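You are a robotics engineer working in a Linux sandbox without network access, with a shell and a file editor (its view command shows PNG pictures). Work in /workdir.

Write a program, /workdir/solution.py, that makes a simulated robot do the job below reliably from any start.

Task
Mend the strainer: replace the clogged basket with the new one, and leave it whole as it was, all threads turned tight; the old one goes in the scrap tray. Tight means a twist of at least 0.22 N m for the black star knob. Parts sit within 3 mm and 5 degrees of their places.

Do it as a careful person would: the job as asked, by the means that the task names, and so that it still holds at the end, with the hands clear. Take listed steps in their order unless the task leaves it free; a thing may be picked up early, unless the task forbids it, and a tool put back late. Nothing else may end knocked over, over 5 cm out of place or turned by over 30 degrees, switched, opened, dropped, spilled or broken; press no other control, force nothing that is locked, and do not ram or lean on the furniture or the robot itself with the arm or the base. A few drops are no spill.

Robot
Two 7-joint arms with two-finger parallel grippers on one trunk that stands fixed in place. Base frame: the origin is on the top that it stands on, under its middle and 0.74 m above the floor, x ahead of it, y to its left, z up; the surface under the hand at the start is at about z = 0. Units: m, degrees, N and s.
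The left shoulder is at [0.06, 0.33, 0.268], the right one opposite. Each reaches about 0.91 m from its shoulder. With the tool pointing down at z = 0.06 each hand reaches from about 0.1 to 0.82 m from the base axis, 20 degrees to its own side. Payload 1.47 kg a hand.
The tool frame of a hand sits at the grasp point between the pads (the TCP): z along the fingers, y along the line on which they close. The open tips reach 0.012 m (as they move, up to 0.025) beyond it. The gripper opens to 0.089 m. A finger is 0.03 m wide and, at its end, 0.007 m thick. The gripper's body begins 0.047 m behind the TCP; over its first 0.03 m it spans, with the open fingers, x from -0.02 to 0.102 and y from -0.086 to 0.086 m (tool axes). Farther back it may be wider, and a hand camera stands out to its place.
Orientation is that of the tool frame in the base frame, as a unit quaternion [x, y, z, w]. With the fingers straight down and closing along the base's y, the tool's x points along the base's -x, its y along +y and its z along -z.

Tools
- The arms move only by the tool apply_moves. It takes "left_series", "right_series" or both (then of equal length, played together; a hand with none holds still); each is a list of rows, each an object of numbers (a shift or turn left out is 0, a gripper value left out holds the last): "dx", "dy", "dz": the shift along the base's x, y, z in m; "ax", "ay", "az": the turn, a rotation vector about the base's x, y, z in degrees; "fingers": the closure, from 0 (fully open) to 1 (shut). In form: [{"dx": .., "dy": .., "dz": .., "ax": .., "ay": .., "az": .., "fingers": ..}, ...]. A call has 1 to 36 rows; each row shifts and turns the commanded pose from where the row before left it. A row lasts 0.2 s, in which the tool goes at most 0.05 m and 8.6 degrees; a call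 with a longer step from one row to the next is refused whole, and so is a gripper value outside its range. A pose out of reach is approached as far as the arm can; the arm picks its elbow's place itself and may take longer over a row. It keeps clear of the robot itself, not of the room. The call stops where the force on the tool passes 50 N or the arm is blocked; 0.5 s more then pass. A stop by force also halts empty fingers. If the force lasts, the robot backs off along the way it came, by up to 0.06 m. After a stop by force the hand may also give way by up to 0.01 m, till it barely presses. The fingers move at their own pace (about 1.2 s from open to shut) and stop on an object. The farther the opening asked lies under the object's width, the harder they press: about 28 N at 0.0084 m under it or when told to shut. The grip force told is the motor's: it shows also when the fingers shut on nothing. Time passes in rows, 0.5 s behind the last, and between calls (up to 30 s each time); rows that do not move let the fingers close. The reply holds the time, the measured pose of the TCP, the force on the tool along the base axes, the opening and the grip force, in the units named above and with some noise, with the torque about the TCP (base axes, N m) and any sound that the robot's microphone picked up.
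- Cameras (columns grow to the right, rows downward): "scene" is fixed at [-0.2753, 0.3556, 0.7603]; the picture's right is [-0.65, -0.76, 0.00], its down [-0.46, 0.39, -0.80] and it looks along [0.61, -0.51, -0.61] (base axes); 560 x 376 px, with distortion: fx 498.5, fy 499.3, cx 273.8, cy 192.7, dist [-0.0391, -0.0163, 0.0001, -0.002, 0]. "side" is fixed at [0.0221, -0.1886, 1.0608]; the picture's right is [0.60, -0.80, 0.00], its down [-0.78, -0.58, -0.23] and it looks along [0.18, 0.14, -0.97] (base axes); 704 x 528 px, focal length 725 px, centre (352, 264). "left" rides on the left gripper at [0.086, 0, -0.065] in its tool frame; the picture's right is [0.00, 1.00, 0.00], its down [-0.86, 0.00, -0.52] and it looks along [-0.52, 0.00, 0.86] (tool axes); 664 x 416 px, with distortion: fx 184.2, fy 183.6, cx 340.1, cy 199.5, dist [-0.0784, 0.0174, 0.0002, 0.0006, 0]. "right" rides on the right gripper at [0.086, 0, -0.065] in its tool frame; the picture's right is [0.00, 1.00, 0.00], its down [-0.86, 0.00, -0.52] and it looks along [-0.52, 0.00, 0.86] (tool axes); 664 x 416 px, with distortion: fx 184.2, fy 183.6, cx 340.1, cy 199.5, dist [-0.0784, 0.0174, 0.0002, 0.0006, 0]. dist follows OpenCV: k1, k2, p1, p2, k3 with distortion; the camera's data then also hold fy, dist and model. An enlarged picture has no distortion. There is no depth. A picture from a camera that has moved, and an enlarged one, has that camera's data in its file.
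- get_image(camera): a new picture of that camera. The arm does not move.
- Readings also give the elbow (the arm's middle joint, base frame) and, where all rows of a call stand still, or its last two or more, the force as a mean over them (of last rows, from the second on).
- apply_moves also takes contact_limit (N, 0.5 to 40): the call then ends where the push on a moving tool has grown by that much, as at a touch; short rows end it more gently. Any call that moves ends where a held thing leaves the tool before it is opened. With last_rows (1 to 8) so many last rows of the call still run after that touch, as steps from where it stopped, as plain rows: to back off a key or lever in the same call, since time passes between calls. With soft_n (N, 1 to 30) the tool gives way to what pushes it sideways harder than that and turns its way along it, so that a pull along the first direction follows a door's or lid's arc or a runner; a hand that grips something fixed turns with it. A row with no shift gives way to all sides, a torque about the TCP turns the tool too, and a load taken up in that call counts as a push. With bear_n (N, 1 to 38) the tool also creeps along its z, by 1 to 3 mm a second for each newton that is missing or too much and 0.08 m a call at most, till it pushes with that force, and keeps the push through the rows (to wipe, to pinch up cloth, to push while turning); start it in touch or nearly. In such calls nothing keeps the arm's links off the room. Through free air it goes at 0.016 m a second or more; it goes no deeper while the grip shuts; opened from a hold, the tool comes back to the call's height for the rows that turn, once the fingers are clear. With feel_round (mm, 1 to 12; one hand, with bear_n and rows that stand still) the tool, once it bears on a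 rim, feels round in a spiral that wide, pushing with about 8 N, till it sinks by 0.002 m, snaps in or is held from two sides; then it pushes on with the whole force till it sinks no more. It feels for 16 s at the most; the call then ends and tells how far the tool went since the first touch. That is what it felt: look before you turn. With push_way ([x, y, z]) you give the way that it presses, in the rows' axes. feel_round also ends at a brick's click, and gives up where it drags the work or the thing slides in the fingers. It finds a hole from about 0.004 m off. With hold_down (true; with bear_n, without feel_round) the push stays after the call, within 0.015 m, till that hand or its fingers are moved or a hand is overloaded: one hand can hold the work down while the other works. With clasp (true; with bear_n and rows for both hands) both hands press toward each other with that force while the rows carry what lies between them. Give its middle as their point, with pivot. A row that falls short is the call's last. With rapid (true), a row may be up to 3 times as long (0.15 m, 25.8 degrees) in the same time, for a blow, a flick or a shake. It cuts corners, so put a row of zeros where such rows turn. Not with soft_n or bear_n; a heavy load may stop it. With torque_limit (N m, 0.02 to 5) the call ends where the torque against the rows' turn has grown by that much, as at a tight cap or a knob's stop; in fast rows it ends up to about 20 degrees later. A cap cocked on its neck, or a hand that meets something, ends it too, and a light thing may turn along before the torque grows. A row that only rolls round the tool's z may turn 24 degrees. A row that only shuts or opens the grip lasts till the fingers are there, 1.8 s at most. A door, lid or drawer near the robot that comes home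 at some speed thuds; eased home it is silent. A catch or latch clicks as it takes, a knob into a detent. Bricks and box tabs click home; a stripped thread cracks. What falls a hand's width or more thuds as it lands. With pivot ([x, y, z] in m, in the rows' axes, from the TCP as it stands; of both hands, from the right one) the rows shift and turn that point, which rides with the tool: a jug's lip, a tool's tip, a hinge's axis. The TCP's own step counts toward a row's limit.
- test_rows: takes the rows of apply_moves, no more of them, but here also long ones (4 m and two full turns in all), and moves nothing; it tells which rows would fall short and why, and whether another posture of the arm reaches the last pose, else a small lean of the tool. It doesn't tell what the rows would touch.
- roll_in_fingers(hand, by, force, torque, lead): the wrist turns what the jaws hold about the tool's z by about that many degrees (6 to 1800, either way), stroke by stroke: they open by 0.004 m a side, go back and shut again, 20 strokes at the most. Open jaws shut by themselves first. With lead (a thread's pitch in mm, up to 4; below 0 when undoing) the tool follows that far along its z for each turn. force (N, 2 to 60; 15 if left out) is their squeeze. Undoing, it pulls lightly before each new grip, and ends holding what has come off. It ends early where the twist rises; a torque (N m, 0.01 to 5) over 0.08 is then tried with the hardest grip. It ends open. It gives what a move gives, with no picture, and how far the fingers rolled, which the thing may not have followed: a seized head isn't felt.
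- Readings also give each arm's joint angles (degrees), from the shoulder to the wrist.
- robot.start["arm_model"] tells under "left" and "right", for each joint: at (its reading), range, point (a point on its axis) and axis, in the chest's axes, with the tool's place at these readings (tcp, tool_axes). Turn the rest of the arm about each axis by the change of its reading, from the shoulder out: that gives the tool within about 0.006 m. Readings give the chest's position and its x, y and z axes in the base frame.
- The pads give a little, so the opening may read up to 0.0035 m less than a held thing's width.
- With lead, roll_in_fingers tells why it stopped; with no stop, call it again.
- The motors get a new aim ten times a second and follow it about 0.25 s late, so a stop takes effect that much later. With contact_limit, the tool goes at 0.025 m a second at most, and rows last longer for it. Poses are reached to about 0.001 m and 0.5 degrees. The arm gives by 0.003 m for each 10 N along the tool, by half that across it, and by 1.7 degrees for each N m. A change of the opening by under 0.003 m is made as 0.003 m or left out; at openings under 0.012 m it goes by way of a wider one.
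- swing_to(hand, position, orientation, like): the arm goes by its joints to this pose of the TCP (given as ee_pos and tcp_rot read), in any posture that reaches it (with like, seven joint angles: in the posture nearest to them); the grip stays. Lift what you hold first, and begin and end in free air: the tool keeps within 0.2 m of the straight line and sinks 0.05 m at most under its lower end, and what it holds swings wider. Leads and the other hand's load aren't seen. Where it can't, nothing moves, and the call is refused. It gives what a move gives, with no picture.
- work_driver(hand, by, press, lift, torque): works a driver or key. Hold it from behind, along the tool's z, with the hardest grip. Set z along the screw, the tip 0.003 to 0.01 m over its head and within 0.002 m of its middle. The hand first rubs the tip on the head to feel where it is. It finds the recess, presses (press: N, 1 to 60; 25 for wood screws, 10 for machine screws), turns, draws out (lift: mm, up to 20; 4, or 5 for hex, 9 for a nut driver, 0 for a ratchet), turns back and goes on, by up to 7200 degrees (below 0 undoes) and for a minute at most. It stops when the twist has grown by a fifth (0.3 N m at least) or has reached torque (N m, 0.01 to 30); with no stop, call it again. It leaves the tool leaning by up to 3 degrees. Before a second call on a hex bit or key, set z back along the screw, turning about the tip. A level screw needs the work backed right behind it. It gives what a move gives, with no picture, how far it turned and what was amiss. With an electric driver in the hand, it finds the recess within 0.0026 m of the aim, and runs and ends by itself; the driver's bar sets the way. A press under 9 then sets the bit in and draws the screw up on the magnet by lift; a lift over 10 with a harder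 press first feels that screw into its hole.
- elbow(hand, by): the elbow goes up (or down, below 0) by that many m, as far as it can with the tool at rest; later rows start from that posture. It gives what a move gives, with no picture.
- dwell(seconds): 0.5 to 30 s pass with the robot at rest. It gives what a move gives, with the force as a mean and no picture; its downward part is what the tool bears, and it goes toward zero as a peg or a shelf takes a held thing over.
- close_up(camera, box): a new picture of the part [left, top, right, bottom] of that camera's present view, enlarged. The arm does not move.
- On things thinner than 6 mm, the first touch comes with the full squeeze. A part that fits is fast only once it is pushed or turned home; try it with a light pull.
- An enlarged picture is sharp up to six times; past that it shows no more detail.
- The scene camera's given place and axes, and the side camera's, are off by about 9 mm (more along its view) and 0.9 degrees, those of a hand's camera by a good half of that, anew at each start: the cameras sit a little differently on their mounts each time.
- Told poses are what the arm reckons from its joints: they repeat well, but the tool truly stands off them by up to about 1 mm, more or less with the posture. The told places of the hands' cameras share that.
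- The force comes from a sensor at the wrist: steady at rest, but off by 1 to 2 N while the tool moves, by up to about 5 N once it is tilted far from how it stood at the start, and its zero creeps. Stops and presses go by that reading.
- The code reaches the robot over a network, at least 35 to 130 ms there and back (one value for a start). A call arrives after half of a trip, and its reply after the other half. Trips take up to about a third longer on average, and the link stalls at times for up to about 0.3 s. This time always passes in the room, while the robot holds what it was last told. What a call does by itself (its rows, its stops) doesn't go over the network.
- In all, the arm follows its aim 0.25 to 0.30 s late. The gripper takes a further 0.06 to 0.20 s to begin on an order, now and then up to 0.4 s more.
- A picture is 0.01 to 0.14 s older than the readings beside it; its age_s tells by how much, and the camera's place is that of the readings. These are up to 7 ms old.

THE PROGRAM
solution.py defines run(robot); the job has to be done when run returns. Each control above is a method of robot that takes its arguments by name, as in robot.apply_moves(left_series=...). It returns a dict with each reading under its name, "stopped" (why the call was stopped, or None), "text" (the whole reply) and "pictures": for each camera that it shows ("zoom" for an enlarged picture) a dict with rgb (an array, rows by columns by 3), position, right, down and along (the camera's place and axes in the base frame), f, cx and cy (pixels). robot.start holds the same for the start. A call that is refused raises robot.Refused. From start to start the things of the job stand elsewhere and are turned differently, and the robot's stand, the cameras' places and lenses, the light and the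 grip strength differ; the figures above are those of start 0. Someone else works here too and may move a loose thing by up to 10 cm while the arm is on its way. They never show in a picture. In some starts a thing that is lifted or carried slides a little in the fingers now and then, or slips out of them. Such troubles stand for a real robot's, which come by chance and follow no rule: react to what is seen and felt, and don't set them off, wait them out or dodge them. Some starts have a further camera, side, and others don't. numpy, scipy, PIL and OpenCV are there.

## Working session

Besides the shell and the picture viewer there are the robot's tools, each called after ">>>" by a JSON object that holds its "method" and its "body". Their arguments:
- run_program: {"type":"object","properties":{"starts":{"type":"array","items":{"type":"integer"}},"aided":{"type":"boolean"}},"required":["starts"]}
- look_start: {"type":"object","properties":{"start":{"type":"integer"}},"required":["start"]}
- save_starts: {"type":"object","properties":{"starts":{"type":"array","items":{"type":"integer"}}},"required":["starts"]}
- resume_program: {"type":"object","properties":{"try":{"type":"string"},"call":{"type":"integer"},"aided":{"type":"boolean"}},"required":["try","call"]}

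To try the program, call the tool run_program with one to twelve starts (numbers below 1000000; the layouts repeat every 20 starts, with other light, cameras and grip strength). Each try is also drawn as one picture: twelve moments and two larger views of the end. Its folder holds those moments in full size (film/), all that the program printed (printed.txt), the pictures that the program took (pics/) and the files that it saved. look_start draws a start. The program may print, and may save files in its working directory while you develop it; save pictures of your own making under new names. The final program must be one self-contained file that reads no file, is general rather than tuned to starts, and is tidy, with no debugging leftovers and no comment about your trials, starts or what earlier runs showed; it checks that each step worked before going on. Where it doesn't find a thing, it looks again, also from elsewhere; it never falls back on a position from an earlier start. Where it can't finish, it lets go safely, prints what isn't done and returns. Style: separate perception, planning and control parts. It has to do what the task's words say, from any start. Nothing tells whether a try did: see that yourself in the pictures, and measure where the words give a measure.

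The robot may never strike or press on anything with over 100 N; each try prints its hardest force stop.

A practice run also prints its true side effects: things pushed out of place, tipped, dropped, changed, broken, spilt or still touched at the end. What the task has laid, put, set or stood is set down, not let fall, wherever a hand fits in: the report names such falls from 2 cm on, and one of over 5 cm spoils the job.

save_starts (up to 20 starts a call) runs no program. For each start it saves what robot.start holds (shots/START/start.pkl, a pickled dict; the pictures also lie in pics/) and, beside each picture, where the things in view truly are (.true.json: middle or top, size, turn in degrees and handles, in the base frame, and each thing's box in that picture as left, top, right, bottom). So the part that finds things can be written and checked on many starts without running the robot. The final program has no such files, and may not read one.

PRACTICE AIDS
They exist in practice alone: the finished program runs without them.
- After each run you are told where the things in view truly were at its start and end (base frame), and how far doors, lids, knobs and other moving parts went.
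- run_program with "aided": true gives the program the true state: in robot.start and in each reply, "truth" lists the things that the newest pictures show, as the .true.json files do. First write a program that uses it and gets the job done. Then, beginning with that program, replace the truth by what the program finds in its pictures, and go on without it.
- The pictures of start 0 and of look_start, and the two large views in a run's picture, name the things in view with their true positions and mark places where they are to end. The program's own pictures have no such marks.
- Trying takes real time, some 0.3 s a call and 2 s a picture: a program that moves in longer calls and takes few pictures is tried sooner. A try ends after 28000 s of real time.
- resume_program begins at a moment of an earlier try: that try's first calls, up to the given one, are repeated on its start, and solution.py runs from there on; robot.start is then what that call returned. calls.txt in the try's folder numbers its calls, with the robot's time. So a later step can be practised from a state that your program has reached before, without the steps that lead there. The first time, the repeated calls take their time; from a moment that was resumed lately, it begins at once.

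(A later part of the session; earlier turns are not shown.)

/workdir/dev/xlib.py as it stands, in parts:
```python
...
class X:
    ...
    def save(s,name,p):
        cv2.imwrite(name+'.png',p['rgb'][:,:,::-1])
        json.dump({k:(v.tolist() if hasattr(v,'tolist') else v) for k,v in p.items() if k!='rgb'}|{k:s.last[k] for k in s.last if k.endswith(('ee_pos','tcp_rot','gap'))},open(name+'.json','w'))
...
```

>>> {"method": "run_program", "body": {"starts": [3,5], "aided": true}}

```text
start 3: the program ran to its end; ended at 1081 s after 657 calls; force stops 5, the hardest at 81 N; side effects: none; picture: runs/014_start3/film.png
truly, at the start (base frame, m): new basket middle [0.199, -0.241, 0.036], turned -33.0 degrees; bell cover middle [0.26, -0.05, 0.098], turned -90.0 degrees; yellow clamp bar middle [0.26, -0.05, 0.158], turned -90.0 degrees; black star knob middle [0.26, 0.014, 0.175], turned -90.0 degrees; black star knob middle [0.26, -0.114, 0.175], turned -90.0 degrees; scrap tray top [0.28, -0.39, 0.004], turned -90.0 degrees; leaflet middle [0.502, -0.025, 0.133], turned -79.0 degrees; scrap tray middle [0.28, -0.39, 0.02], turned -90.0 degrees
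truly, at the end (base frame, m): new basket middle [0.26, -0.05, 0.066], turned -47.0 degrees; magnet plug middle [0.259, -0.05, 0.106], turned -87.0 degrees; bell cover middle [0.291, 0.167, 0.036], turned -137.0 degrees; yellow clamp bar middle [0.5, -0.39, 0.006], turned -120.0 degrees; black star knob middle [0.159, 0.09, 0.011], turned 166.0 degrees; black star knob middle [0.256, 0.125, 0.011], turned 110.0 degrees; clogged basket middle [0.28, -0.39, 0.04], turned 0.0 degrees; scrap tray top [0.28, -0.39, 0.004], turned -90.0 degrees; scrap tray middle [0.28, -0.39, 0.02], turned -90.0 degrees
Stopped: stopped in row 4 (right hand): the force on the tool passed its limit at 62 N (the readings are from after the stop); the commanded pose is now the measured one. Not done: put the bell cover in its place; put the clamp bar in its place; put the first knob in its place; put the second knob in its place; tighten the first knob; tighten the second knob.

start 5: the program ran to its end; ended at 1007 s after 582 calls; force stops 0; side effects: none; picture: runs/014_start5/film.png
truly, at the start (base frame, m): new basket middle [0.244, 0.096, 0.036], turned 46.0 degrees; bell cover middle [0.361, 0.205, 0.098], turned -135.0 degrees; yellow clamp bar middle [0.361, 0.205, 0.158], turned -135.0 degrees; black star knob middle [0.406, 0.25, 0.175], turned -135.0 degrees; black star knob middle [0.315, 0.16, 0.175], turned -135.0 degrees; scrap tray top [0.134, -0.05, 0.004], turned -135.0 degrees; red-plugged valve body middle [0.399, 0.506, 0.027], turned -122.0 degrees; leaflet middle [0.563, 0.019, 0.133], turned -127.0 degrees
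truly, at the end (base frame, m): new basket middle [0.361, 0.205, 0.066], turned 60.0 degrees; magnet plug middle [0.361, 0.205, 0.106], turned -119.0 degrees; bell cover middle [0.36, 0.204, 0.098], turned -105.0 degrees; yellow clamp bar middle [0.361, 0.205, 0.158], turned -136.0 degrees; black star knob middle [0.406, 0.25, 0.175], turned 80.0 degrees; black star knob middle [0.315, 0.16, 0.175], turned -157.0 degrees; clogged basket middle [0.134, -0.05, 0.04], turned -150.0 degrees; scrap tray top [0.134, -0.05, 0.004], turned -135.0 degrees
The strainer is mended, and the clogged basket is in the scrap tray.
```

```bash
cd /workdir && grep -v '   ~' runs/014_start3/log.txt | cut -c1-190 | awk 'NR<=400' | sed -n 1,60p
```

```text
   4    7.0    cand strainer 0.8s [(0.31, [0.26, -0.047], 0), (0.12, [0.26, -0.077], 0), (0.11, [0.284, -0.047], 0)]
   4    7.0     cand tray 2.0s [(0.56, [0.29, -0.39], 0), (0.48, [0.284, -0.36], 0), (0.42, [0.266, -0.394], 0)]
   4    7.0     cand new basket 5.7s [(0.47, [0.196, -0.235], 0), (0.28, [0.035, -0.021], 0), (0.24, [0.616, -0.092], 0)]
   4    7.0    main right
   5   19.4  calibrate
   9   24.0     at right [ 0.2603 -0.0473  0.3041] yaw -56 lean 0 cost 0.2
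  14   29.2     at right [ 0.2599 -0.047   0.3003] yaw 55 lean -0 cost 0.0
  20   35.1     at right [ 0.2605 -0.0474  0.3001] yaw 165 lean 0 cost 0.2
  22   35.1     calib 0.67 [ 0.2591 -0.05    0.    ] yaw 90 tilt 0 [2.2 1.4 7.3] err [-0.9  0.   0. ] ttilt 0
  22   35.1     cand tray 2.6s [(0.75, [0.283, -0.393], 0), (0.52, [0.272, -0.363], 0), (0.41, [0.306, -0.386], 0)]
  22   35.1     cand new basket 6.9s [(0.55, [0.199, -0.241], 0), (0.23, [0.461, -0.174], 0), (0.21, [0.015, -0.294], 0)]
  22   35.1  take_off first knob
  22   35.1   unscrew first knob
  26   57.9       at right [ 0.2589 -0.1142  0.2328] yaw -90 lean -0 cost 0.0
  27   57.9       rest knob 0.67 [ 0.2592 -0.1139  0.164 ] yaw 90 tilt 0 err [-0.8  0.1  0. ] ttilt 0
  29   59.7       at right [ 0.2589 -0.1142  0.2326] yaw -90 lean 0 cost 0.0
  30   62.5        felt False dz 0.5 [0.1 0.3 0.2]
  31   62.5        rest knob 0.66 [ 0.2592 -0.114   0.164 ] yaw 90 tilt 0 err [-0.8  0.  -0. ] ttilt 0
  32   64.1       gap 0.0351
  32   64.1      stroke [-90. 240.]
  62  155.3      felt False dz 0.7 [0.1 0.5 0.1]
  62  155.3   set_down TableGoal
  66  160.7      at right [0.259  0.1308 0.1723] yaw 120 lean 0 cost 1.6
  67  160.7      held knob 0.52 moved [ 0.  -0.4  2.1] lean -0.0 err [-1.3  0.6  0.7] ttilt 0
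  71  164.5      at right [0.259  0.1299 0.1718] yaw 120 lean 0 cost 1.6
  72  172.6        . apply_moves stopped in row 36 (right hand): the force on the tool changed by as much as was asked; the commanded pose now  | 
  72  172.6      felt True dz 4.3 [0.2 0.4 1.3]
  72  172.6   let_go first knob
  77  177.0      at right [0.2591 0.1314 0.0688] yaw 120 lean 0 cost 0.0
  78  177.0      rest knob 0.68 [0.259  0.1296 0.    ] yaw 124 tilt 0 err [-1.  -0.4  0. ] ttilt 0
  78  177.0  take_off second knob
  78  177.0   unscrew second knob
  80  183.8       at right [0.2589 0.0141 0.2326] yaw -90 lean -0 cost 0.0
  81  183.8       rest knob 0.70 [0.2593 0.0141 0.164 ] yaw 90 tilt 0 err [-0.7  0.1  0. ] ttilt 0
  83  185.5       at right [0.259  0.0142 0.2327] yaw -90 lean -0 cost 0.0
  84  188.3        felt False dz 1.4 [0.  0.1 0.9]
  85  188.3        rest knob 0.68 [0.259  0.0137 0.164 ] yaw 90 tilt 0 err [-1.  -0.3  0. ] ttilt 0
  86  190.0       gap 0.0351
  86  190.0      stroke [-90. 240.]
 116  280.9      felt False dz 0.5 [0.4 0.4 0.2]
 116  280.9   set_down TableGoal
 120  285.6      at right [0.1592 0.0891 0.1268] yaw 165 lean 0 cost 1.3
 121  285.6      held knob 0.52 moved [ 0.4 -0.3  3. ] lean -0.1 err [-1.2  0.1  0.3] ttilt 0
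 125  289.4      at right [0.1597 0.0901 0.1265] yaw 165 lean -0 cost 1.2
 126  295.3        . apply_moves stopped in row 25 (right hand): the force on the tool changed by as much as was asked; the commanded pose now  | 
 126  295.3      felt True dz 4.4 [0.4 0.4 1.5]
 126  295.3   let_go second knob
 131  299.7      at right [0.1576 0.0901 0.0685] yaw 165 lean 0 cost 0.0
 132  299.7      rest knob 0.66 [0.1583 0.09   0.    ] yaw 166 tilt 0 err [-0.7 -0.   0. ] ttilt 0
 132  299.7  take_off clamp bar
 132  299.7   fetch clamp bar TableGoal
 132  299.7      grips right 0.0s [(np.float64(0.1), 90, 0), (np.float64(0.3), -90, 0)]
 136  305.0      at right [ 0.2598 -0.0497  0.2109] yaw 90 lean -0 cost 0.1
 137  305.0      rest bar 0.86 [ 0.2596 -0.0498  0.152 ] yaw 90 tilt 0 err [-0.4  0.2  0. ] ttilt 0
 137  305.0      grips right 0.0s [(np.float64(0.1), 90, 0), (np.float64(0.3), -90, 0)]
 141  308.7      at right [ 0.2594 -0.0503  0.2117] yaw 90 lean 0 cost 0.1
 142  311.3       felt False dz -0.1 [0.1 0.3 0.8]
 143  311.3       rest bar 0.84 [ 0.2595 -0.0499  0.1519] yaw 90 tilt 0 err [-0.5  0.1 -0.1] ttilt 0
 144  312.9      gap 0.0299
 144  312.9   set_down TableGoal
```

```bash
cd /workdir && grep -v '   ~' runs/014_start3/log.txt | cut -c1-170 | awk '/put_on bell/{f=1} f' | head -90
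```

```text
 387  637.5  put_on bell cover
 387  637.5   fetch bell cover SeatGoal
 387  637.5      grips right 0.1s [(np.float64(0.2), 0, 0), (np.float64(0.2), -15, 0), (np.float64(0.2), -30, 0)]
 391  643.1      at right [0.2383 0.2302 0.1573] yaw 0 lean 0 cost 0.2
 392  643.1      rest bell 0.71 [0.2388 0.2303 0.    ] yaw -1 tilt 0 err [-1.2 -0.7  0. ] ttilt 0
 392  643.1      grips right 0.1s [(np.float64(0.2), 0, 0), (np.float64(0.2), -15, 0), (np.float64(0.2), -30, 0)]
 396  646.7      at right [0.2398 0.23   0.1575] yaw -0 lean -0 cost 0.2
 397  651.5       felt False dz 0.4 [0.  0.2 0.9]
 398  651.5       rest bell 0.62 [ 0.2388  0.2306 -0.0001] yaw -1 tilt 0 err [-1.2 -0.4 -0.1] ttilt 0
 399  653.7      gap 0.0705
 399  653.7   set_down SeatGoal
 401  656.0        . apply_moves stopped in row 7 (right hand): the held thing left the tool; the commanded pose is now the measured one | 
 401  656.0      !! Lost the bell cover was not where it should be
 406  661.3   search bell cover
 409  664.8      at right [0.2588 0.158  0.3002] yaw 68 lean 0 cost 0.0
 410  664.8      cand bell 0.4s [(0.24, [0.193, 0.128], 0), (0.23, [0.306, 0.212], 0), (0.2, [0.091, 0.319], 0)]
 411  664.8      identify bell 0.19 [0.2492 0.1471 0.0358] yaw -61 tilt 90 err [-88.5 -46.9   0.1] ttilt 90
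 412  664.8      identify bell 0.33 [0.3243 0.1565 0.0367] yaw -131 tilt 90 err [-7.7 24.6  0.9] ttilt 90
 413  664.8      identify bell 0.34 [0.0849 0.3716 0.0361] yaw -9 tilt 91 err [-215.6  151.4   -0.4] ttilt 90
 413  664.8      cand bell 12.7s [(0.36, [0.399, 0.181], 90), (0.34, [0.064, 0.273], 90), (0.33, [0.431, 0.164], 90)]
 414  664.8      identify bell 0.37 [0.3992 0.1727 0.035 ] yaw 3 tilt 90 err [111.7 -48.2  -0.8] ttilt 90
 415  664.8      identify bell 0.36 [0.0848 0.3716 0.0366] yaw -10 tilt 91 err [-217.   151.7   -0.3] ttilt 90
 416  664.8      identify bell 0.37 [0.3981 0.1736 0.0356] yaw 5 tilt 90 err [112.5 -47.2  -0.1] ttilt 90
 420  688.4      at right [0.2599 0.1579 0.2996] yaw -162 lean -0 cost 0.3
 421  688.4      cand bell 1.5s [(0.26, [0.636, 0.115], 0), (0.19, [0.451, 0.146], 0), (0.18, [0.037, 0.038], 0)]
 422  688.4      identify bell 0.34 [0.4446 0.089  0.0359] yaw -171 tilt 90 err [144.5 -24.8   0.1] ttilt 90
 422  688.4      cand bell 52.9s [(0.45, [0.393, 0.168], 90), (0.41, [0.189, -0.209], 90), (0.38, [0.418, 0.086], 90)]
 423  688.4      identify bell 0.39 [0.3907 0.1683 0.0353] yaw 8 tilt 89 err [109.5 -51.8   0.7] ttilt 90
 424  688.4      identify bell 0.13 [ 0.2493 -0.2105 -0.    ] yaw 1 tilt 0 err [ -41.7 -377.5   18. ] ttilt 90
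 425  688.4      identify bell 0.34 [0.4013 0.1699 0.0356] yaw 6 tilt 88 err [119.9 -50.1   1.8] ttilt 90
 429  731.7      at right [0.2583 0.1575 0.3   ] yaw -62 lean 0 cost 0.3
 430  731.7      cand bell 1.7s [(0.24, [0.037, 0.014], 0), (0.18, [0.624, 0.229], 0), (0.18, [0.24, -0.191], 0)]
 431  731.7      identify bell 0.19 [ 0.0423 -0.002  -0.    ] yaw -1 tilt 0 err [-248.7 -169.    18. ] ttilt 90
 432  731.7      identify bell 0.58 [0.6295 0.2054 0.0354] yaw -166 tilt 89 err [323.9  90.4   0.1] ttilt 90
 432  731.7      cand bell 63.3s [(0.41, [0.189, -0.209], 90), (0.37, [0.319, 0.008], 90), (0.36, [0.267, -0.166], 90)]
 433  731.7      identify bell 0.56 [0.3126 0.0067 0.0361] yaw 95 tilt 90 err [  75.5 -155.9   -0.1] ttilt 90
 433  731.7   fetch bell cover SeatGoal
 433  731.7      grips left 0.0s [(np.float64(14.3), 106, -30), (np.float64(15.6), 106, -15), (np.float64(15.8), -74, 45)]
 437  771.0      at right [ 0.33   -0.2973  0.4197] yaw -0 lean -0 cost 0.0
 439  776.6    calibrate
 442  783.2       at left [ 0.259  -0.0499  0.3036] yaw -172 lean 0 cost 0.2
 448  789.1       at left [ 0.2593 -0.05    0.3006] yaw -62 lean 0 cost 0.0
 454  795.0       at left [ 0.2595 -0.0494  0.3003] yaw 48 lean 0 cost 0.2
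 456  795.0       calib 0.59 [ 0.2604 -0.0513  0.    ] yaw 90 tilt 0 [ 3.6 -2.   4.3] err [-239.6  338.7  152. ] ttilt 0
 460  803.2      at left [0.6137 0.2614 0.3209] yaw 106 lean -30 cost 14.3
 461  803.2      rest bell 0.01 [0.6267 0.1872 0.0365] yaw -177 tilt 90 err [333.   74.1   0.2] ttilt 90
 461  803.2    !! Lost the bell cover was not where it should be
 465  807.2   search bell cover
 469  813.1      at left [0.6295 0.2055 0.3176] yaw -13 lean -0 cost 0.0
 470  813.1      cand bell 0.3s [(0.17, [0.474, 0.121], 0), (0.17, [0.515, 0.085], 0), (0.16, [0.522, 0.164], 0)]
 471  813.1      identify bell 0.30 [0.4667 0.1733 0.0351] yaw 17 tilt 89 err [192.5 -45.   -0.2] ttilt 90
 472  813.1      identify bell 0.27 [0.5458 0.0139 0.0401] yaw -153 tilt 94 err [ 236.3 -102.5    0.2] ttilt 90
 473  813.1      identify bell 0.25 [0.5683 0.1596 0.0354] yaw -80 tilt 89 err [224.2 -17.4  -0. ] ttilt 90
 473  813.1      cand bell 7.4s [(0.36, [0.491, 0.088], 90), (0.33, [0.791, 0.283], 90), (0.31, [0.568, 0.161], 90)]
 474  813.1      identify bell 0.51 [0.5095 0.0946 0.0336] yaw 15 tilt 87 err [ 236.4 -123.3    0.1] ttilt 90
 475  813.1      identify bell 0.24 [0.7919 0.2866 0.0367] yaw 91 tilt 91 err [554.9 119.5   0. ] ttilt 90
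 476  813.1      identify bell 0.25 [0.5676 0.1595 0.0351] yaw -81 tilt 89 err [223.6 -17.7   0.1] ttilt 90
 476  813.1   fetch bell cover SeatGoal
 476  813.1      grips left 0.0s [(np.float64(24.3), -71, 0), (np.float64(26.4), 109, 0), (np.float64(27.6), -71, -15)]
 480  829.4      at left [0.5272 0.0422 0.3176] yaw -71 lean 0 cost 24.3
 481  829.4      rest bell 0.08 [0.5008 0.095  0.0338] yaw 22 tilt 88 err [ 233.3 -120.5    0.1] ttilt 90
 481  829.4    !! Lost the bell cover was not where it should be
 485  833.3   search bell cover
 489  837.5      at left [0.5099 0.0944 0.3164] yaw -28 lean 0 cost 0.0
 490  837.5      cand bell 0.4s [(0.25, [0.317, 0.166], 0), (0.21, [0.534, 0.136], 0), (0.18, [0.33, 0.142], 0)]
 491  837.5      identify bell 0.19 [0.3171 0.1358 0.0371] yaw -146 tilt 91 err [-2.8 14.4 -0. ] ttilt 90
 492  837.5      identify bell 0.48 [0.4813 0.1294 0.0385] yaw 104 tilt 92 err [243.3 -26.9   0.9] ttilt 90
 493  837.5      identify bell 0.14 [ 0.3418  0.1411 -0.    ] yaw 1 tilt 0 err [ 50.8 -25.9  18. ] ttilt 90
 493  837.5      cand bell 10.7s [(0.37, [0.568, 0.145], 90), (0.28, [0.521, 0.121], 90), (0.28, [0.314, 0.119], 90)]
 494  837.5      identify bell 0.48 [0.4813 0.1293 0.039 ] yaw 104 tilt 92 err [243.2 -27.    1.3] ttilt 90
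 495  837.5      identify bell 0.13 [0.5299 0.1081 0.0365] yaw 179 tilt 90 err [240.5  -4.9   0. ] ttilt 90
 496  837.5      identify bell 0.12 [ 0.3344  0.1539 -0.    ] yaw 0 tilt 0 err [ 43.4 -13.1  18. ] ttilt 90
 496  837.5   fetch bell cover SeatGoal
 496  837.5      grips left 0.0s [(np.float64(14.6), 11, 0), (np.float64(17.0), -169, 0), (np.float64(18.7), 11, 15)]
 500  856.5      at left [0.5347 0.1401 0.2818] yaw 11 lean 0 cost 14.6
 501  856.5      rest bell 0.17 [0.4741 0.1434 0.041 ] yaw 110 tilt 94 err [235.4 -10.9   1.3] ttilt 90
 501  856.5    !! Lost the bell cover was not where it should be
 505  860.4   search bell cover
 509  864.6      at left [0.4816 0.1306 0.3169] yaw -26 lean 0 cost 0.0
 510  864.6      cand bell 0.4s [(0.23, [0.523, 0.082], 0), (0.22, [0.266, 0.094], 0), (0.21, [0.319, 0.172], 0)]
 511  864.6      identify bell 0.29 [0.474  0.0515 0.0396] yaw 113 tilt 92 err [233.9 -97.5   1.4] ttilt 90
 512  864.6      identify bell 0.21 [0.2943 0.0499 0.0364] yaw -170 tilt 90 err [ -5.3 -63.8   0.2] ttilt 90
 513  864.6      identify bell 0.63 [0.2549 0.2056 0.0359] yaw 43 tilt 90 err [ 0.7 -0.9 -0.1] ttilt 90
 513  864.6      cand bell 12.8s [(0.46, [0.575, 0.051], 90), (0.45, [0.584, 0.017], 90), (0.45, [0.598, -0.021], 90)]
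 514  864.6      identify bell 0.53 [0.5713 0.0651 0.0356] yaw 108 tilt 89 err [331.2 -84.    0.3] ttilt 90
 515  864.6      identify bell 0.66 [0.5841 0.0285 0.0352] yaw 108 tilt 89 err [ 344.  -120.6   -0.1] ttilt 90
 516  864.6      identify bell 0.25 [ 0.5946 -0.0129  0.0368] yaw -62 tilt 91 err [ 255.3 -204.2   -0.1] ttilt 90
 516  864.6   fetch bell cover SeatGoal
 516  864.6      grips left 0.0s [(np.float64(23.2), 19, 0), (np.float64(23.7), -161, 0), (np.float64(23.9), 19, 15)]
 520  886.9      at left [0.6366 0.0466 0.3165] yaw 19 lean -0 cost 23.2
```

View /workdir/runs/014_start3/film.png

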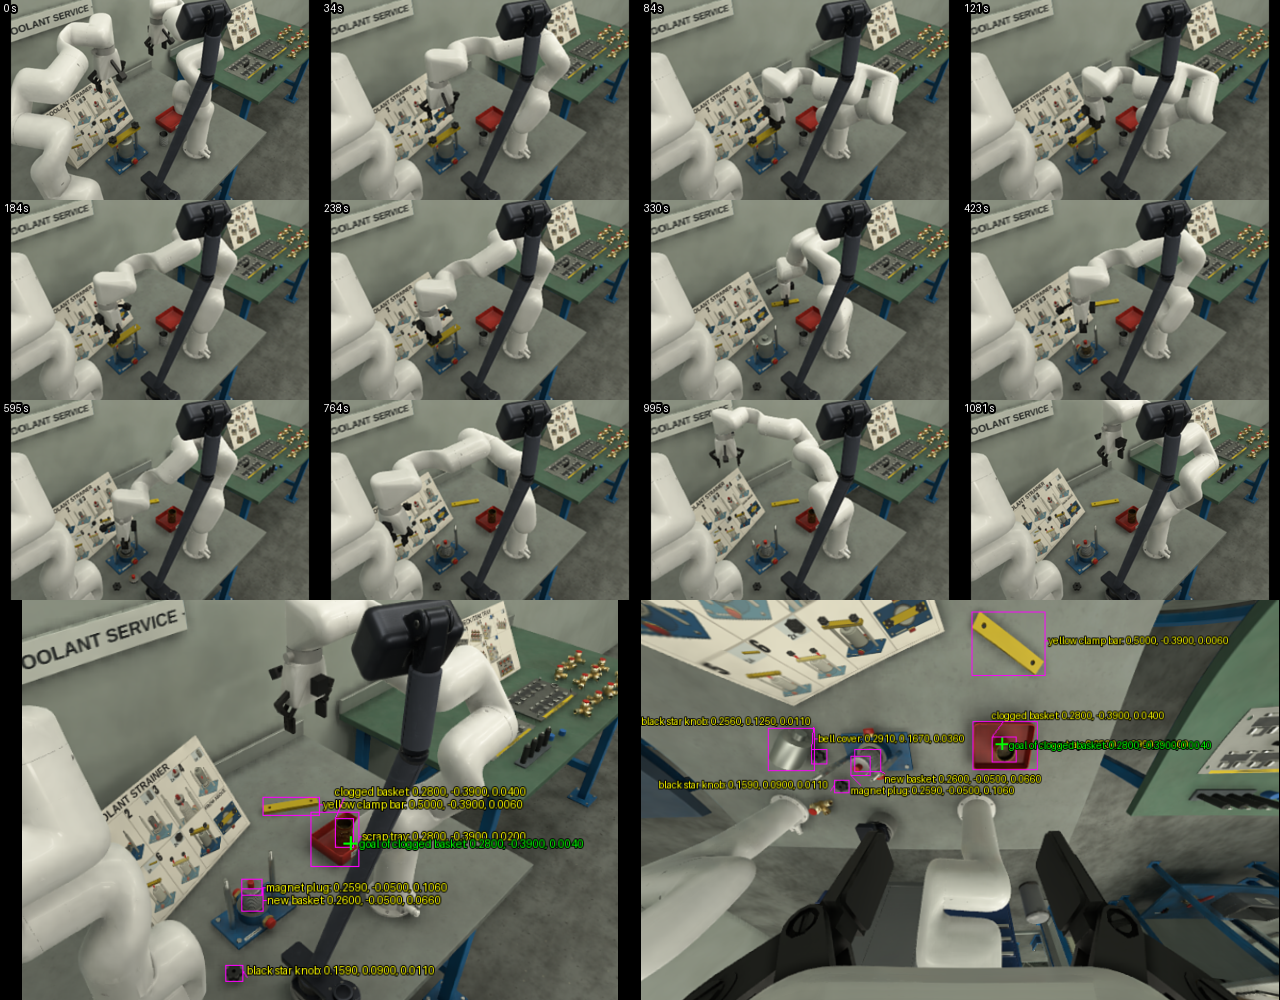

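```bash
cd /workdir; grep -B3 'passed its limit' runs/014_start3/log.txt | grep -v '!!' | cut -c1-170 | head -30; echo; grep -v '   ~' runs/014_start5/log.txt | grep -E 'felt True|held|!!|put_on|take_off|scrap|make_t' | cut -c1-130 | grep -v '\. apply'; grep -A14 'make_tight' runs/014_start5/log.txt | grep '~' | cut -c1-120
```

```text
 636 1046.3       . test_rows  | right hand would fall short: row 3, 4, 5 (row 3: the arm is stretched; short by 0.007 m and 0.0 degrees; another posture of the arm reach
 637 1046.3       . test_rows  | right hand would fall short: row 3, 4, 5 (row 3: the arm is stretched; short by 0.006 m and 0.0 degrees; another posture of the arm reach
 638 1046.3       . test_rows  | right hand would fall short: row 3, 4, 5 (row 3: the arm is stretched; short by 0.008 m and 0.0 degrees; another posture of the arm reach
 640 1066.2        . apply_moves stopped in row 7 (right hand): the force on the tool passed its limit at 72 N (the readings are from after the | 
 644 1070.2      . apply_moves stopped in row 1 (right hand): the force on the tool passed its limit at 63 N (the readings are from after the | 
--
 645 1070.2       . test_rows  | right hand would fall short: row 1, 2, 3, 4, 5, 6, 7, 8 (row 1: the arm is stretched; short by 0.008 m and 6.0 degrees; another posture o
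 646 1070.2       . test_rows  | right hand would fall short: row 1, 2, 3, 4, 5, 6, 7, 8 (row 1: the arm is stretched; short by 0.002 m and 9.0 degrees; another posture o
 647 1070.2       . test_rows  | right hand would fall short: row 1, 2, 3, 4, 5, 6, 7, 8 (row 1: the arm is stretched; short by 0.004 m and 1.0 degrees; another posture o
 649 1071.9        . apply_moves stopped in row 4 (right hand): the force on the tool passed its limit at 62 N (the readings are from after the | 
 651 1073.7      . apply_moves stopped in row 2 (right hand): the force on the tool passed its limit at 56 N (the readings are from after the | right hand out of reach, a
 651 1073.7  withdraw
 653 1075.4      . apply_moves stopped in row 2 (right hand): the force on the tool passed its limit at 81 N (the readings are from after the | right hand out of reach, a

  23   39.7  take_off first knob
  66  163.6      held knob 0.56 moved [ 0.2 -0.1  1.4] lean -0.0 err [ 1.1 -0.9  0.2] ttilt 1
  71  172.8      felt True dz 4.0 [0.3 0.  0.6]
  77  177.4  take_off second knob
 123  287.9      held knob 0.53 moved [0.1 0.7 1. ] lean 0.1 err [1.4 0.4 0.3] ttilt 1
 126  296.1      felt True dz 4.1 [-0.1 -0.3  0.8]
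 132  300.9  take_off clamp bar
 148  321.3      held bar 0.83 moved [0.1 0.4 0.2] lean 0.5 err [ 0.8  0.5 -0.5] ttilt 0
 153  327.6      felt True dz 3.2 [-0.1 -0.2 -1.5]
 159  332.4  take_off bell cover
 174  356.4      held bell 0.67 moved [-0.3  0.7  9.3] lean -0.1 err [ 1.1 -0.1  0.2] ttilt 0
 179  365.0      felt True dz 3.9 [ 0.  -0.1 -2.6]
 183  368.3  take_off magnet plug
 198  391.4      held plug 0.44 moved [-0.2  0.3  0.4] lean -0.0 err [ 1.   0.8 -0.2] ttilt 0
 203  397.7      felt True dz 3.6 [ 0.3 -0.3 -0.1]
 209  402.3  scrap clogged basket
 227  430.1      held old basket 0.59 moved [-0.5  0.3  0.3] lean 0.2 err [ 0.8 -0.6 -0.8] ttilt 0
 232  438.8      felt True dz 3.6 [ 0.2 -0.7  0.3]
 236  442.1    !! Lost the clogged basket was not where it should be
 247  449.7  put_on new basket
 264  475.9      held new basket 0.63 moved [-0.3 -0.6  0.2] lean -0.1 err [ 1.  -0.8 -0.5] ttilt 0
 270  489.9      felt True dz 4.2 [ 0.3 -0.2  0.6]
 275  494.3  put_on magnet plug
 292  516.9      held plug 0.46 moved [-0.1  0.1  6.3] lean 0.0 err [ 0.8 -0.1 -0.7] ttilt 0
 297  527.3      felt True dz 3.8 [ 0.4 -1.3  0.1]
 303  532.2  put_on bell cover
 317  550.8      !! Lost the bell cover was not where it should be
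 347  595.7      held bell 0.63 moved [0.7 0.4 0.1] lean -0.2 err [ 0.9  0.  -0.4] ttilt 0
 353  609.0      felt True dz 7.0 [ 0.  -0.6 -2.2]
 354  609.0      held bell 0.62 moved [-0.1 -0.3  3.2] lean -0.1 err [ 1.3  0.1 -0.1] ttilt 0
 360  614.5  put_on clamp bar
 375  635.4      held bar 0.79 moved [-0.2  0.8  3.6] lean 0.2 err [ 1.4  0.  -0.2] ttilt 0
 380  642.8      felt True dz 3.8 [ 0.4 -1.  -1.4]
 384  645.7  put_on first knob
 402  680.3      held knob 0.56 moved [-0.2  0.3  0.3] lean 0.2 err [ 0.9 -0.3  0.1] ttilt 0
 407  687.0      felt True dz 3.4 [ 0.1 -0.5  0.4]
 431  774.7  put_on second knob
 446  795.8      held knob 0.52 moved [-0.4  0.3 -0.3] lean 0.5 err [1.3 0.6 0. ] ttilt 0
 451  802.4      felt True dz 3.7 [ 0.5 -0.8  1.1]
 477  882.5  make_tight first knob
 501  909.0  make_tight second knob
 490  897.2      ~ [0.3159 0.1597 0.1915] 102 0.0339 [-0.6  0.1  1.5] [ 0.06 -0.14  0.1 ]
 491  898.5      ~ [0.3159 0.1597 0.1915] 98 0.0339 [ 3.9 -2.9  0.5] [0.24 0.27 0.15]
 492  899.8      ~ [0.3159 0.1597 0.1915] 94 0.0339 [-3.6  0.7  3.7] [ 0.05 -0.2   0.  ]
 493  901.0      ~ [0.3159 0.1597 0.1914] 91 0.0339 [ 1.6 -2.2  1. ] [0.24 0.41 0.25]
 494  902.3      ~ [0.3159 0.1597 0.1913] 87 0.0339 [-0.8 -0.8  0.4] [ 0.01 -0.43  0.28]
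 495  903.6      ~ [0.3158 0.1597 0.1911] 83 0.0339 [ 3.1 -2.7  0.4] [ 0.18 -0.04  0.52]
 514  922.7      ~ [0.4063 0.2502 0.1918] 93 0.0351 [-3.4 -1.1  1.5] [ 0.15 -0.03  0.04]
 515  924.0      ~ [0.4063 0.2502 0.1918] 89 0.0351 [-3.4 -0.5  1.4] [ 0.14 -0.05  0.03]
 516  925.2      ~ [0.4063 0.2502 0.1918] 85 0.0351 [-3.5 -1.   1.9] [ 0.13 -0.03  0.04]
 517  926.5      ~ [0.4063 0.2502 0.1918] 81 0.0351 [-3.4 -1.4  1.5] [0.13 0.   0.03]
 518  927.8      ~ [0.4063 0.2502 0.1918] 77 0.0351 [-3.3 -1.   1.6] [ 0.13 -0.02  0.04]
 519  929.0      ~ [0.4063 0.2502 0.1918] 73 0.0351 [-3.3 -1.   1.4] [0.12 0.02 0.03]
 520  930.2      ~ [0.4063 0.2502 0.1917] 69 0.0351 [-3.3 -1.5  1.4] [0.14 0.   0.05]
```

```bash
cd /workdir && grep -v '   ~' runs/014_start3/log.txt | grep -v identify | grep -v test_rows | grep -v cand | cut -c1-230 | awk '$1>=560' | tail -32; grep -A16 'make_tight second' runs/014_start5/log.txt | tail -3|cut -c1-120; tail -22 runs/014_start5/log.txt | cut -c1-120; grep -v '   ~' runs/014_start5/log.txt | awk '($1>=232 && $1<=247) || ($1>=310 && $1<=340)' | cut -c1-170
```

```text
 583  965.3      grips right 0.0s [(np.float64(19.2), 19, 15), (np.float64(19.9), 19, 0), (np.float64(21.9), 19, 30)]
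 587  968.7      at right [ 0.642  -0.1692  0.319 ] yaw 19 lean 15 cost 19.2
 588  968.7      rest bell 0.40 [ 0.6938 -0.1525  0.0406] yaw -75 tilt 88 err [ 351.6 -336.8    6.5] ttilt 90
 588  968.7    !! Lost the bell cover was not where it should be
 592  972.6   search bell cover
 594  974.5      at right [ 0.6554 -0.1505  0.3175] yaw 16 lean 0 cost 1.3
 605  996.8      at right [ 0.655  -0.1502  0.3167] yaw 146 lean 0 cost 1.6
 612  996.8   fetch bell cover SeatGoal
 612  996.8      grips right 0.0s [(np.float64(12.5), -71, -30), (np.float64(13.4), 109, 45), (np.float64(14.3), -71, -15)]
 619 1037.0      at right [ 0.6112 -0.1797  0.322 ] yaw 108 lean 45 cost 13.4
 620 1037.0      rest bell 0.22 [ 0.5922 -0.1299  0.0346] yaw 9 tilt 88 err [ 312.5 -349.6    0.5] ttilt 90
 620 1037.0    !! Lost the bell cover was not where it should be
 624 1041.0   search bell cover
 628 1046.3      at right [ 0.5935 -0.1237  0.3173] yaw 21 lean 0 cost 0.0
 635 1046.3   fetch bell cover SeatGoal
 635 1046.3      grips right 0.0s [(np.float64(25.1), 19, 0), (np.float64(25.6), 19, 15), (np.float64(26.8), 19, 30)]
 640 1066.2        . apply_moves stopped in row 7 (right hand): the force on the tool passed its limit at 72 N (the readings are from after the | 
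 640 1066.2      !! Setback stopped in row 7 (right hand): the force on the tool passed its limit at 72 N (the readings are from after the stop); the commanded pose is now the me
 644 1070.2      . apply_moves stopped in row 1 (right hand): the force on the tool passed its limit at 63 N (the readings are from after the | 
 644 1070.2    !! Setback stopped in row 1 (right hand): the force on the tool passed its limit at 63 N (the readings are from after the stop); the commanded pose is now the me
 644 1070.2   fetch bell cover SeatGoal
 644 1070.2      grips right 0.0s [(np.float64(25.1), 19, 0), (np.float64(25.6), 19, 15), (np.float64(26.8), 19, 30)]
 649 1071.9        . apply_moves stopped in row 4 (right hand): the force on the tool passed its limit at 62 N (the readings are from after the | 
 649 1071.9      !! Setback stopped in row 4 (right hand): the force on the tool passed its limit at 62 N (the readings are from after the stop); the commanded pose is now the me
 651 1073.7      . apply_moves stopped in row 2 (right hand): the force on the tool passed its limit at 56 N (the readings are from after the | right hand out of reach, approached as far as the arm can: row 2 (row 2: the arm is st
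 651 1073.7    !! Setback stopped in row 2 (right hand): the force on the tool passed its limit at 56 N (the readings are from after the stop); the commanded pose is now the me
 651 1073.7   !! Trouble stopped in row 4 (right hand): the force on the tool passed its limit at 62 N (the readings are from after the stop); the commanded pose is now the me
 651 1073.7  withdraw
 653 1075.4      . apply_moves stopped in row 2 (right hand): the force on the tool passed its limit at 81 N (the readings are from after the | right hand out of reach, approached as far as the arm can: row 1 (row 1: the arm is st
 653 1075.4    !! Setback stopped in row 2 (right hand): the force on the tool passed its limit at 81 N (the readings are from after the stop); the commanded pose is now the me
 657 1080.8     at right [ 0.3299 -0.2972  0.4197] yaw 0 lean 0 cost 0.0
 657 1080.8  END
 520  930.2      ~ [0.4063 0.2502 0.1917] 69 0.0351 [-3.3 -1.5  1.4] [0.14 0.   0.05]
 521  931.5      ~ [0.4063 0.2502 0.1917] 66 0.0351 [-3.4 -0.9  1.7] [ 0.14 -0.03  0.03]
 522  932.7      ~ [0.4063 0.2502 0.1917] 61 0.0351 [-3.1 -0.4  1.6] [ 0.13 -0.02  0.04]
 553  971.8      ~ [0.4062 0.2503 0.1912] -63 0.0351 [-3.1 -1.4  0.5] [ 0.16 -0.05  0.04]
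 554  973.0      ~ [0.4062 0.2503 0.1912] -67 0.0351 [-3.1 -1.7  0.5] [ 0.17 -0.04  0.05]
 555  974.2      ~ [0.4062 0.2503 0.1912] -71 0.0351 [-3.3 -2.   0.6] [ 0.16 -0.06  0.04]
 556  975.5      ~ [0.4062 0.2503 0.1912] -75 0.0351 [-3.3 -1.5  0.7] [ 0.12 -0.06  0.07]
 557  976.8      ~ [0.4062 0.2503 0.1912] -79 0.0351 [-3.  -1.7  0.6] [ 0.16 -0.02  0.08]
 558  978.0      ~ [0.4062 0.2503 0.1912] -83 0.0351 [-3.4 -1.8  0.8] [ 0.17 -0.08  0.09]
 559  979.3      ~ [0.4062 0.2503 0.1911] -87 0.0351 [-3.8 -1.3  0.8] [ 0.13 -0.07  0.18]
 560  980.5      ~ [0.4062 0.2503 0.1911] -90 0.0351 [-5.3 -1.6  0.6] [ 0.15 -0.34  0.08]
 561  981.8      ~ [0.4063 0.2503 0.1911] -94 0.0351 [-3.8 -2.4  0.4] [ 0.1  -0.07  0.32]
 562  983.0      ~ [0.4063 0.2504 0.1911] -98 0.0351 [-5.  -1.7  0.6] [ 0.19 -0.13  0.17]
 563  984.3      ~ [0.4063 0.2504 0.1912] -102 0.0348 [-4.6 -1.6  0.4] [ 0.09 -0.02  0.33]
 564  985.5      ~ [0.4065 0.2507 0.1913] -106 0.0348 [-4.6 -1.8  0.6] [ 0.11 -0.04  0.22]
 565  986.9      ~ [0.4065 0.2506 0.1914] -111 0.0339 [-1.9  1.2  0.2] [ 0.13 -0.02  0.18]
 566  988.2      ~ [0.4063 0.2504 0.1915] -115 0.0336 [-3.7 -0.5  0.7] [0.13 0.14 0.06]
 567  989.4      ~ [0.4064 0.2506 0.1916] -118 0.0328 [-1.1 -1.3  0.7] [ 0.26 -0.07  0.34]
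 568  990.7      ~ [0.4066 0.2508 0.1916] -122 0.0325 [-0.2 -0.6  0.5] [ 0.14 -0.04  0.59]
 568  990.7   let_go second knob
 573  995.7      at left [0.4067 0.2504 0.233 ] yaw -123 lean 0 cost 0.0
 574  995.7      rest knob 0.73 [0.4068 0.2497 0.164 ] yaw -100 tilt 0 err [ 0.8 -0.3  0. ] ttilt 0
 574  995.7  withdraw
 582 1006.6     at left [0.3302 0.2967 0.4207] yaw -0 lean 0 cost 0.0
 582 1006.6  END
 232  438.8        . apply_moves stopped in row 17 (left hand): the force on the tool changed by as much as was asked; the commanded pose now l | 
 232  438.8      felt True dz 3.6 [ 0.2 -0.7  0.3]
 232  438.8   let_go clogged basket
 235  442.1      at left [ 0.1352 -0.0501  0.1194] yaw -15 lean -0 cost 0.0
 236  442.1      rest old basket 0.02 [ 0.1357 -0.0506  0.0039] yaw -15 tilt 0 err [ 1.7 -0.6 -0.1] ttilt 0
 236  442.1    !! Lost the clogged basket was not where it should be
 238  444.9   search clogged basket
 242  449.7      at left [ 0.1361 -0.0501  0.3   ] yaw -79 lean 0 cost 0.4
 243  449.7      cand old basket 0.1s [(0.29, [0.136, -0.051], 0), (0.14, [0.091, -0.062], 0), (0.13, [0.18, -0.055], 0)]
 244  449.7      identify old basket 0.43 [ 0.1354 -0.0496  0.0001] yaw 0 tilt 0 err [ 1.4  0.4 -3.9] ttilt 0
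 244  449.7      cand old basket 2.9s [(0.22, [0.118, -0.012], 90), (0.22, [0.128, -0.118], 180), (0.22, [0.132, -0.036], 180)]
 245  449.7      identify old basket 0.42 [ 0.1353 -0.0496  0.0001] yaw 0 tilt 0 err [ 1.3  0.4 -3.9] ttilt 0
 246  449.7      identify old basket 0.24 [ 0.1297 -0.1172  0.072 ] yaw -180 tilt 180 err [ -4.3 -67.2  -4. ] ttilt 0
 247  449.7      identify old basket 0.42 [ 0.1354 -0.0495  0.0001] yaw 0 tilt 0 err [ 1.4  0.5 -3.9] ttilt 0
 247  449.7  put_on new basket
 247  449.7   fetch new basket SeatGoal
 247  449.7      grips left 0.1s [(np.float64(0.2), -105, 0), (np.float64(0.2), -120, 0), (np.float64(0.2), -135, 0)]
 312  541.9      at left [0.3913 0.3751 0.1564] yaw 45 lean -0 cost 0.1
 313  546.8       felt False dz -0.4 [ 0.3 -0.4 -0.3]
 314  546.8       rest bell 0.48 [ 0.3914  0.3738 -0.0002] yaw 59 tilt 0 err [ 1.4 -0.2 -0.2] ttilt 0
 315  549.0      gap 0.0719
 315  549.0   set_down SeatGoal
 317  550.8        . apply_moves stopped in row 6 (left hand): the held thing left the tool; the commanded pose is now the measured one | 
 317  550.8      !! Lost the bell cover was not where it should be
 320  554.7   search bell cover
 324  558.8      at left [0.3898 0.3741 0.2999] yaw 8 lean -0 cost 0.0
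 325  558.8      cand bell 0.4s [(0.46, [0.39, 0.362], 0), (0.28, [0.48, 0.344], 0), (0.16, [0.433, 0.374], 0)]
 326  558.8      identify bell 0.74 [0.39   0.3671 0.    ] yaw 1 tilt 0 err [1.  0.1 0. ] ttilt 0
 327  558.8      identify bell 0.16 [0.433  0.2875 0.037 ] yaw 149 tilt 91 err [ 72.8 -33.8 -17.9] ttilt 0
 328  558.8      identify bell 0.18 [ 0.408   0.3764 -0.    ] yaw -0 tilt 0 err [19.   9.4 -0. ] ttilt 0
 328  558.8      cand bell 10.7s [(0.34, [0.435, 0.344], 90), (0.31, [0.358, 0.356], 90), (0.27, [0.385, 0.395], 90)]
 329  558.8      identify bell 0.74 [0.39   0.3671 0.    ] yaw 1 tilt 0 err [1.  0.1 0. ] ttilt 0
 330  558.8      identify bell 0.73 [ 0.39    0.3671 -0.    ] yaw 0 tilt 0 err [ 1.   0.1 -0. ] ttilt 0
 331  558.8      identify bell 0.75 [0.39  0.367 0.   ] yaw 1 tilt 0 err [1. 0. 0.] ttilt 0
 331  558.8   fetch bell cover SeatGoal
 331  558.8      grips left 0.1s [(np.float64(0.1), 45, 0), (np.float64(0.2), 60, 0), (np.float64(0.2), 75, 0)]
 334  579.0      at left [0.3898 0.3671 0.1577] yaw 45 lean 0 cost 0.1
 335  579.0      rest bell 0.69 [ 0.3904  0.3678 -0.0001] yaw 1 tilt 0 err [ 1.4  0.8 -0.1] ttilt 0
 335  579.0      grips left 0.1s [(np.float64(0.1), 45, 0), (np.float64(0.2), 60, 0), (np.float64(0.2), 75, 0)]
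 339  582.8      at left [0.391  0.3683 0.1576] yaw 45 lean -0 cost 0.1
 340  587.6       felt False dz 1.2 [ 0.5 -0.7  0.3]
```

```bash
cd /workdir && for s in 3 5; do grep -E 'rest knob|gap 0.03|  at ' runs/014_start$s/log.txt | grep -B2 'gap 0.03' | cut -c1-100 | awk '/ at /{for(i=1;i<=NF;i++) if($i=="yaw") ty=$(i+1)} /rest knob/{for(i=1;i<=NF;i++) if($i=="yaw") ky=$(i+1)} /gap/{print ty, ky, (ty-ky+720)%60, $NF}'; done; awk '$1>=30 && $1<=62' runs/014_start5/log.txt | grep '~' | cut -c1-110 | head -14;  awk '$1>=451 && $1<=476' runs/014_start5/log.txt | grep -E '~|\. apply' | cut -c1-120
```

```text
-90 90 0 0.0351
-90 90 0 0.0351
-135 45 0 0.0351
-135 45 0 0.0351
155 155 0 0.0339
76 76 0 0.0351
106 106 0 0.0339
97 37 0 0.0351
  36   73.6       ~ [0.316  0.1593 0.1917] 105 0.0351 [-2.7 -2.1  2. ] [ 0.11 -0.28 -0.02]
  37   75.0       ~ [0.3159 0.1593 0.1917] 105 0.0351 [-0.3 -4.3 -1.4] [ 0.07 -0.37 -0.03]
  38   80.0       ~ [0.3162 0.16   0.192 ] -135 0.0336 [0.  0.1 0.4] [-0.01 -0.02  0.03]
  39   83.1       ~ [0.3159 0.1591 0.1929] 105 0.0336 [-1.  -3.4  0.4] [ 0.02 -0.05 -0.02]
  40   84.5       ~ [0.3159 0.159  0.1929] 105 0.0336 [ 3.3 -4.8 -6.5] [-0.18 -0.01 -0.03]
  41   89.7       ~ [0.3162 0.1601 0.1931] -135 0.0345 [ 1.7 -1.3  0. ] [-0.02  0.02 -0.02]
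  42   92.7       ~ [0.316  0.1589 0.1942] 105 0.0339 [ 0.1 -2.5  0.1] [-0.15 -0.08  0.03]
  43   94.2       ~ [0.316  0.1589 0.1942] 105 0.0339 [ 3.4 -4.9 -6.8] [-0.12 -0.13  0.02]
  44   99.2       ~ [0.3161 0.16   0.1945] -135 0.0351 [ 0.2 -0.1  0.5] [-0.03  0.01  0.04]
  45  102.2       ~ [0.316  0.1591 0.1953] 105 0.0351 [-0.8 -2.4 -0.1] [-0.2  -0.05 -0.02]
  46  103.7       ~ [0.316  0.1591 0.1953] 105 0.0351 [ 2.2 -4.2 -6.7] [-0.22 -0.1  -0.01]
  47  108.6       ~ [0.3161 0.1599 0.1952] -135 0.0336 [ 1.3 -1.   0.4] [-0.04  0.02  0.  ]
  48  111.7       ~ [0.3161 0.1595 0.1959] 105 0.0331 [-0.4 -2.9  0.3] [-0.04  0.   -0.02]
  49  113.1       ~ [0.3161 0.1595 0.1959] 105 0.0331 [ 2.7 -4.7 -6.4] [-0.05 -0.12 -0.03]
 451  802.4        . apply_moves stopped in row 9 (left hand): the force on the tool changed by as much as was asked; th
 453  806.5       ~ [0.4063 0.25   0.1981] -136 0.0351 [-1.   0.1  3.7] [ 0.11 -0.13  0.03]
 454  811.4       ~ [0.4068 0.2492 0.1975] 105 0.0339 [-2.4 -0.9  1.4] [0.09 0.12 0.03]
 455  814.7       ~ [0.407  0.2507 0.1961] -135 0.0336 [-1.2  2.1  1.1] [ 0.01 -0.03  0.03]
 456  819.2       ~ [0.4069 0.2485 0.1985] 105 0.0339 [-1.  -1.2  0.9] [0.13 0.03 0.  ]
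 457  823.6       ~ [0.4064 0.2503 0.1974] -135 0.0328 [-5.4  2.9  2.4] [ 0.1  -0.11  0.01]
 458  828.7       ~ [0.4073 0.2477 0.1964] 105 0.0348 [-3.2 -1.1  1.5] [0.09 0.06 0.  ]
 459  833.2       ~ [0.4078 0.2514 0.1956] -135 0.0348 [-3.   8.4  2.4] [ 0.34 -0.05  0.02]
 460  838.3       ~ [0.4076 0.2461 0.1965] 105 0.0348 [-0.1 -0.8  1. ] [ 0.1   0.03 -0.01]
 461  841.8       ~ [0.4065 0.2504 0.1957] -135 0.0328 [-2.4  8.1  2. ] [ 0.35 -0.2   0.03]
 462  846.9       ~ [0.4078 0.2447 0.1949] 105 0.0345 [-1.3 -0.9  0.9] [ 0.09  0.05 -0.01]
 463  848.1       . apply_moves stopped in row 3 (left hand): the torque grew by the amount asked; the commanded pose is
 463  848.1       ~ [0.4043 0.2449 0.1945] 69 0.0345 [-1.2  0.   0.9] [0.06 0.02 0.03]
 465  854.2       ~ [0.4062 0.2502 0.1942] -135 0.0345 [-6.6  2.1  3.2] [ 0.07 -0.13  0.03]
 466  859.1       ~ [0.4071 0.2489 0.1948] 105 0.0351 [-3.4 -1.5  2.6] [0.13 0.07 0.02]
 467  862.4       ~ [0.4071 0.2512 0.1937] -135 0.0351 [-3.8  3.7  2.7] [0.34 0.01 0.03]
 468  867.5       ~ [0.4073 0.2476 0.1937] 105 0.0331 [-2.4 -1.4  1.5] [0.14 0.09 0.02]
 469  870.9       ~ [0.4081 0.2521 0.1925] -135 0.0328 [-3.3 10.4  2.9] [ 0.24 -0.2   0.01]
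 470  876.1       ~ [0.408  0.2451 0.1928] 105 0.0348 [ 1.1 -0.3  0.6] [ 0.12 -0.04  0.01]
 471  877.5       . apply_moves stopped in row 4 (left hand): the torque grew by the amount asked; the commanded pose is
 471  877.5       ~ [0.4022 0.2465 0.1927] 42 0.0348 [ 2.3 -1.4  0.7] [ 0.1   0.09 -0.04]
```

```bash
cd /workdir && ls runs/014_start5/pics | grep png | sed -n 8,24p | tr '\n' ' '; python3 - <<'E'
from PIL import Image
import glob
fs=sorted(glob.glob('runs/014_start5/pics/*zoom*.png'))
print(len(fs), fs[3:8])
ims=[Image.open(f).convert('RGB') for f in fs[3:7]]
w,h=ims[0].size
M=Image.new('RGB',(2*w,2*h))
for i,im in enumerate(ims): M.paste(im.resize((w,h)),((i%2)*w,(i//2)*h))
M.resize((1100,int(1100*h/w))).save('v/t.png')
E
```

```text
014_zoom.png 020_left.png 021_zoom.png 027_left.png 028_zoom.png 035_zoom.png 042_zoom.png 084_zoom.png 096_zoom.png 102_zoom.png 108_zoom.png 150_zoom.png 160_zoom.png 165_zoom.png 171_zoom.png 177_zoom.png 189_zoom.png 71 ['runs/014_start5/pics/035_zoom.png', 'runs/014_start5/pics/042_zoom.png', 'runs/014_start5/pics/084_zoom.png', 'runs/014_start5/pics/096_zoom.png', 'runs/014_start5/pics/102_zoom.png']
```

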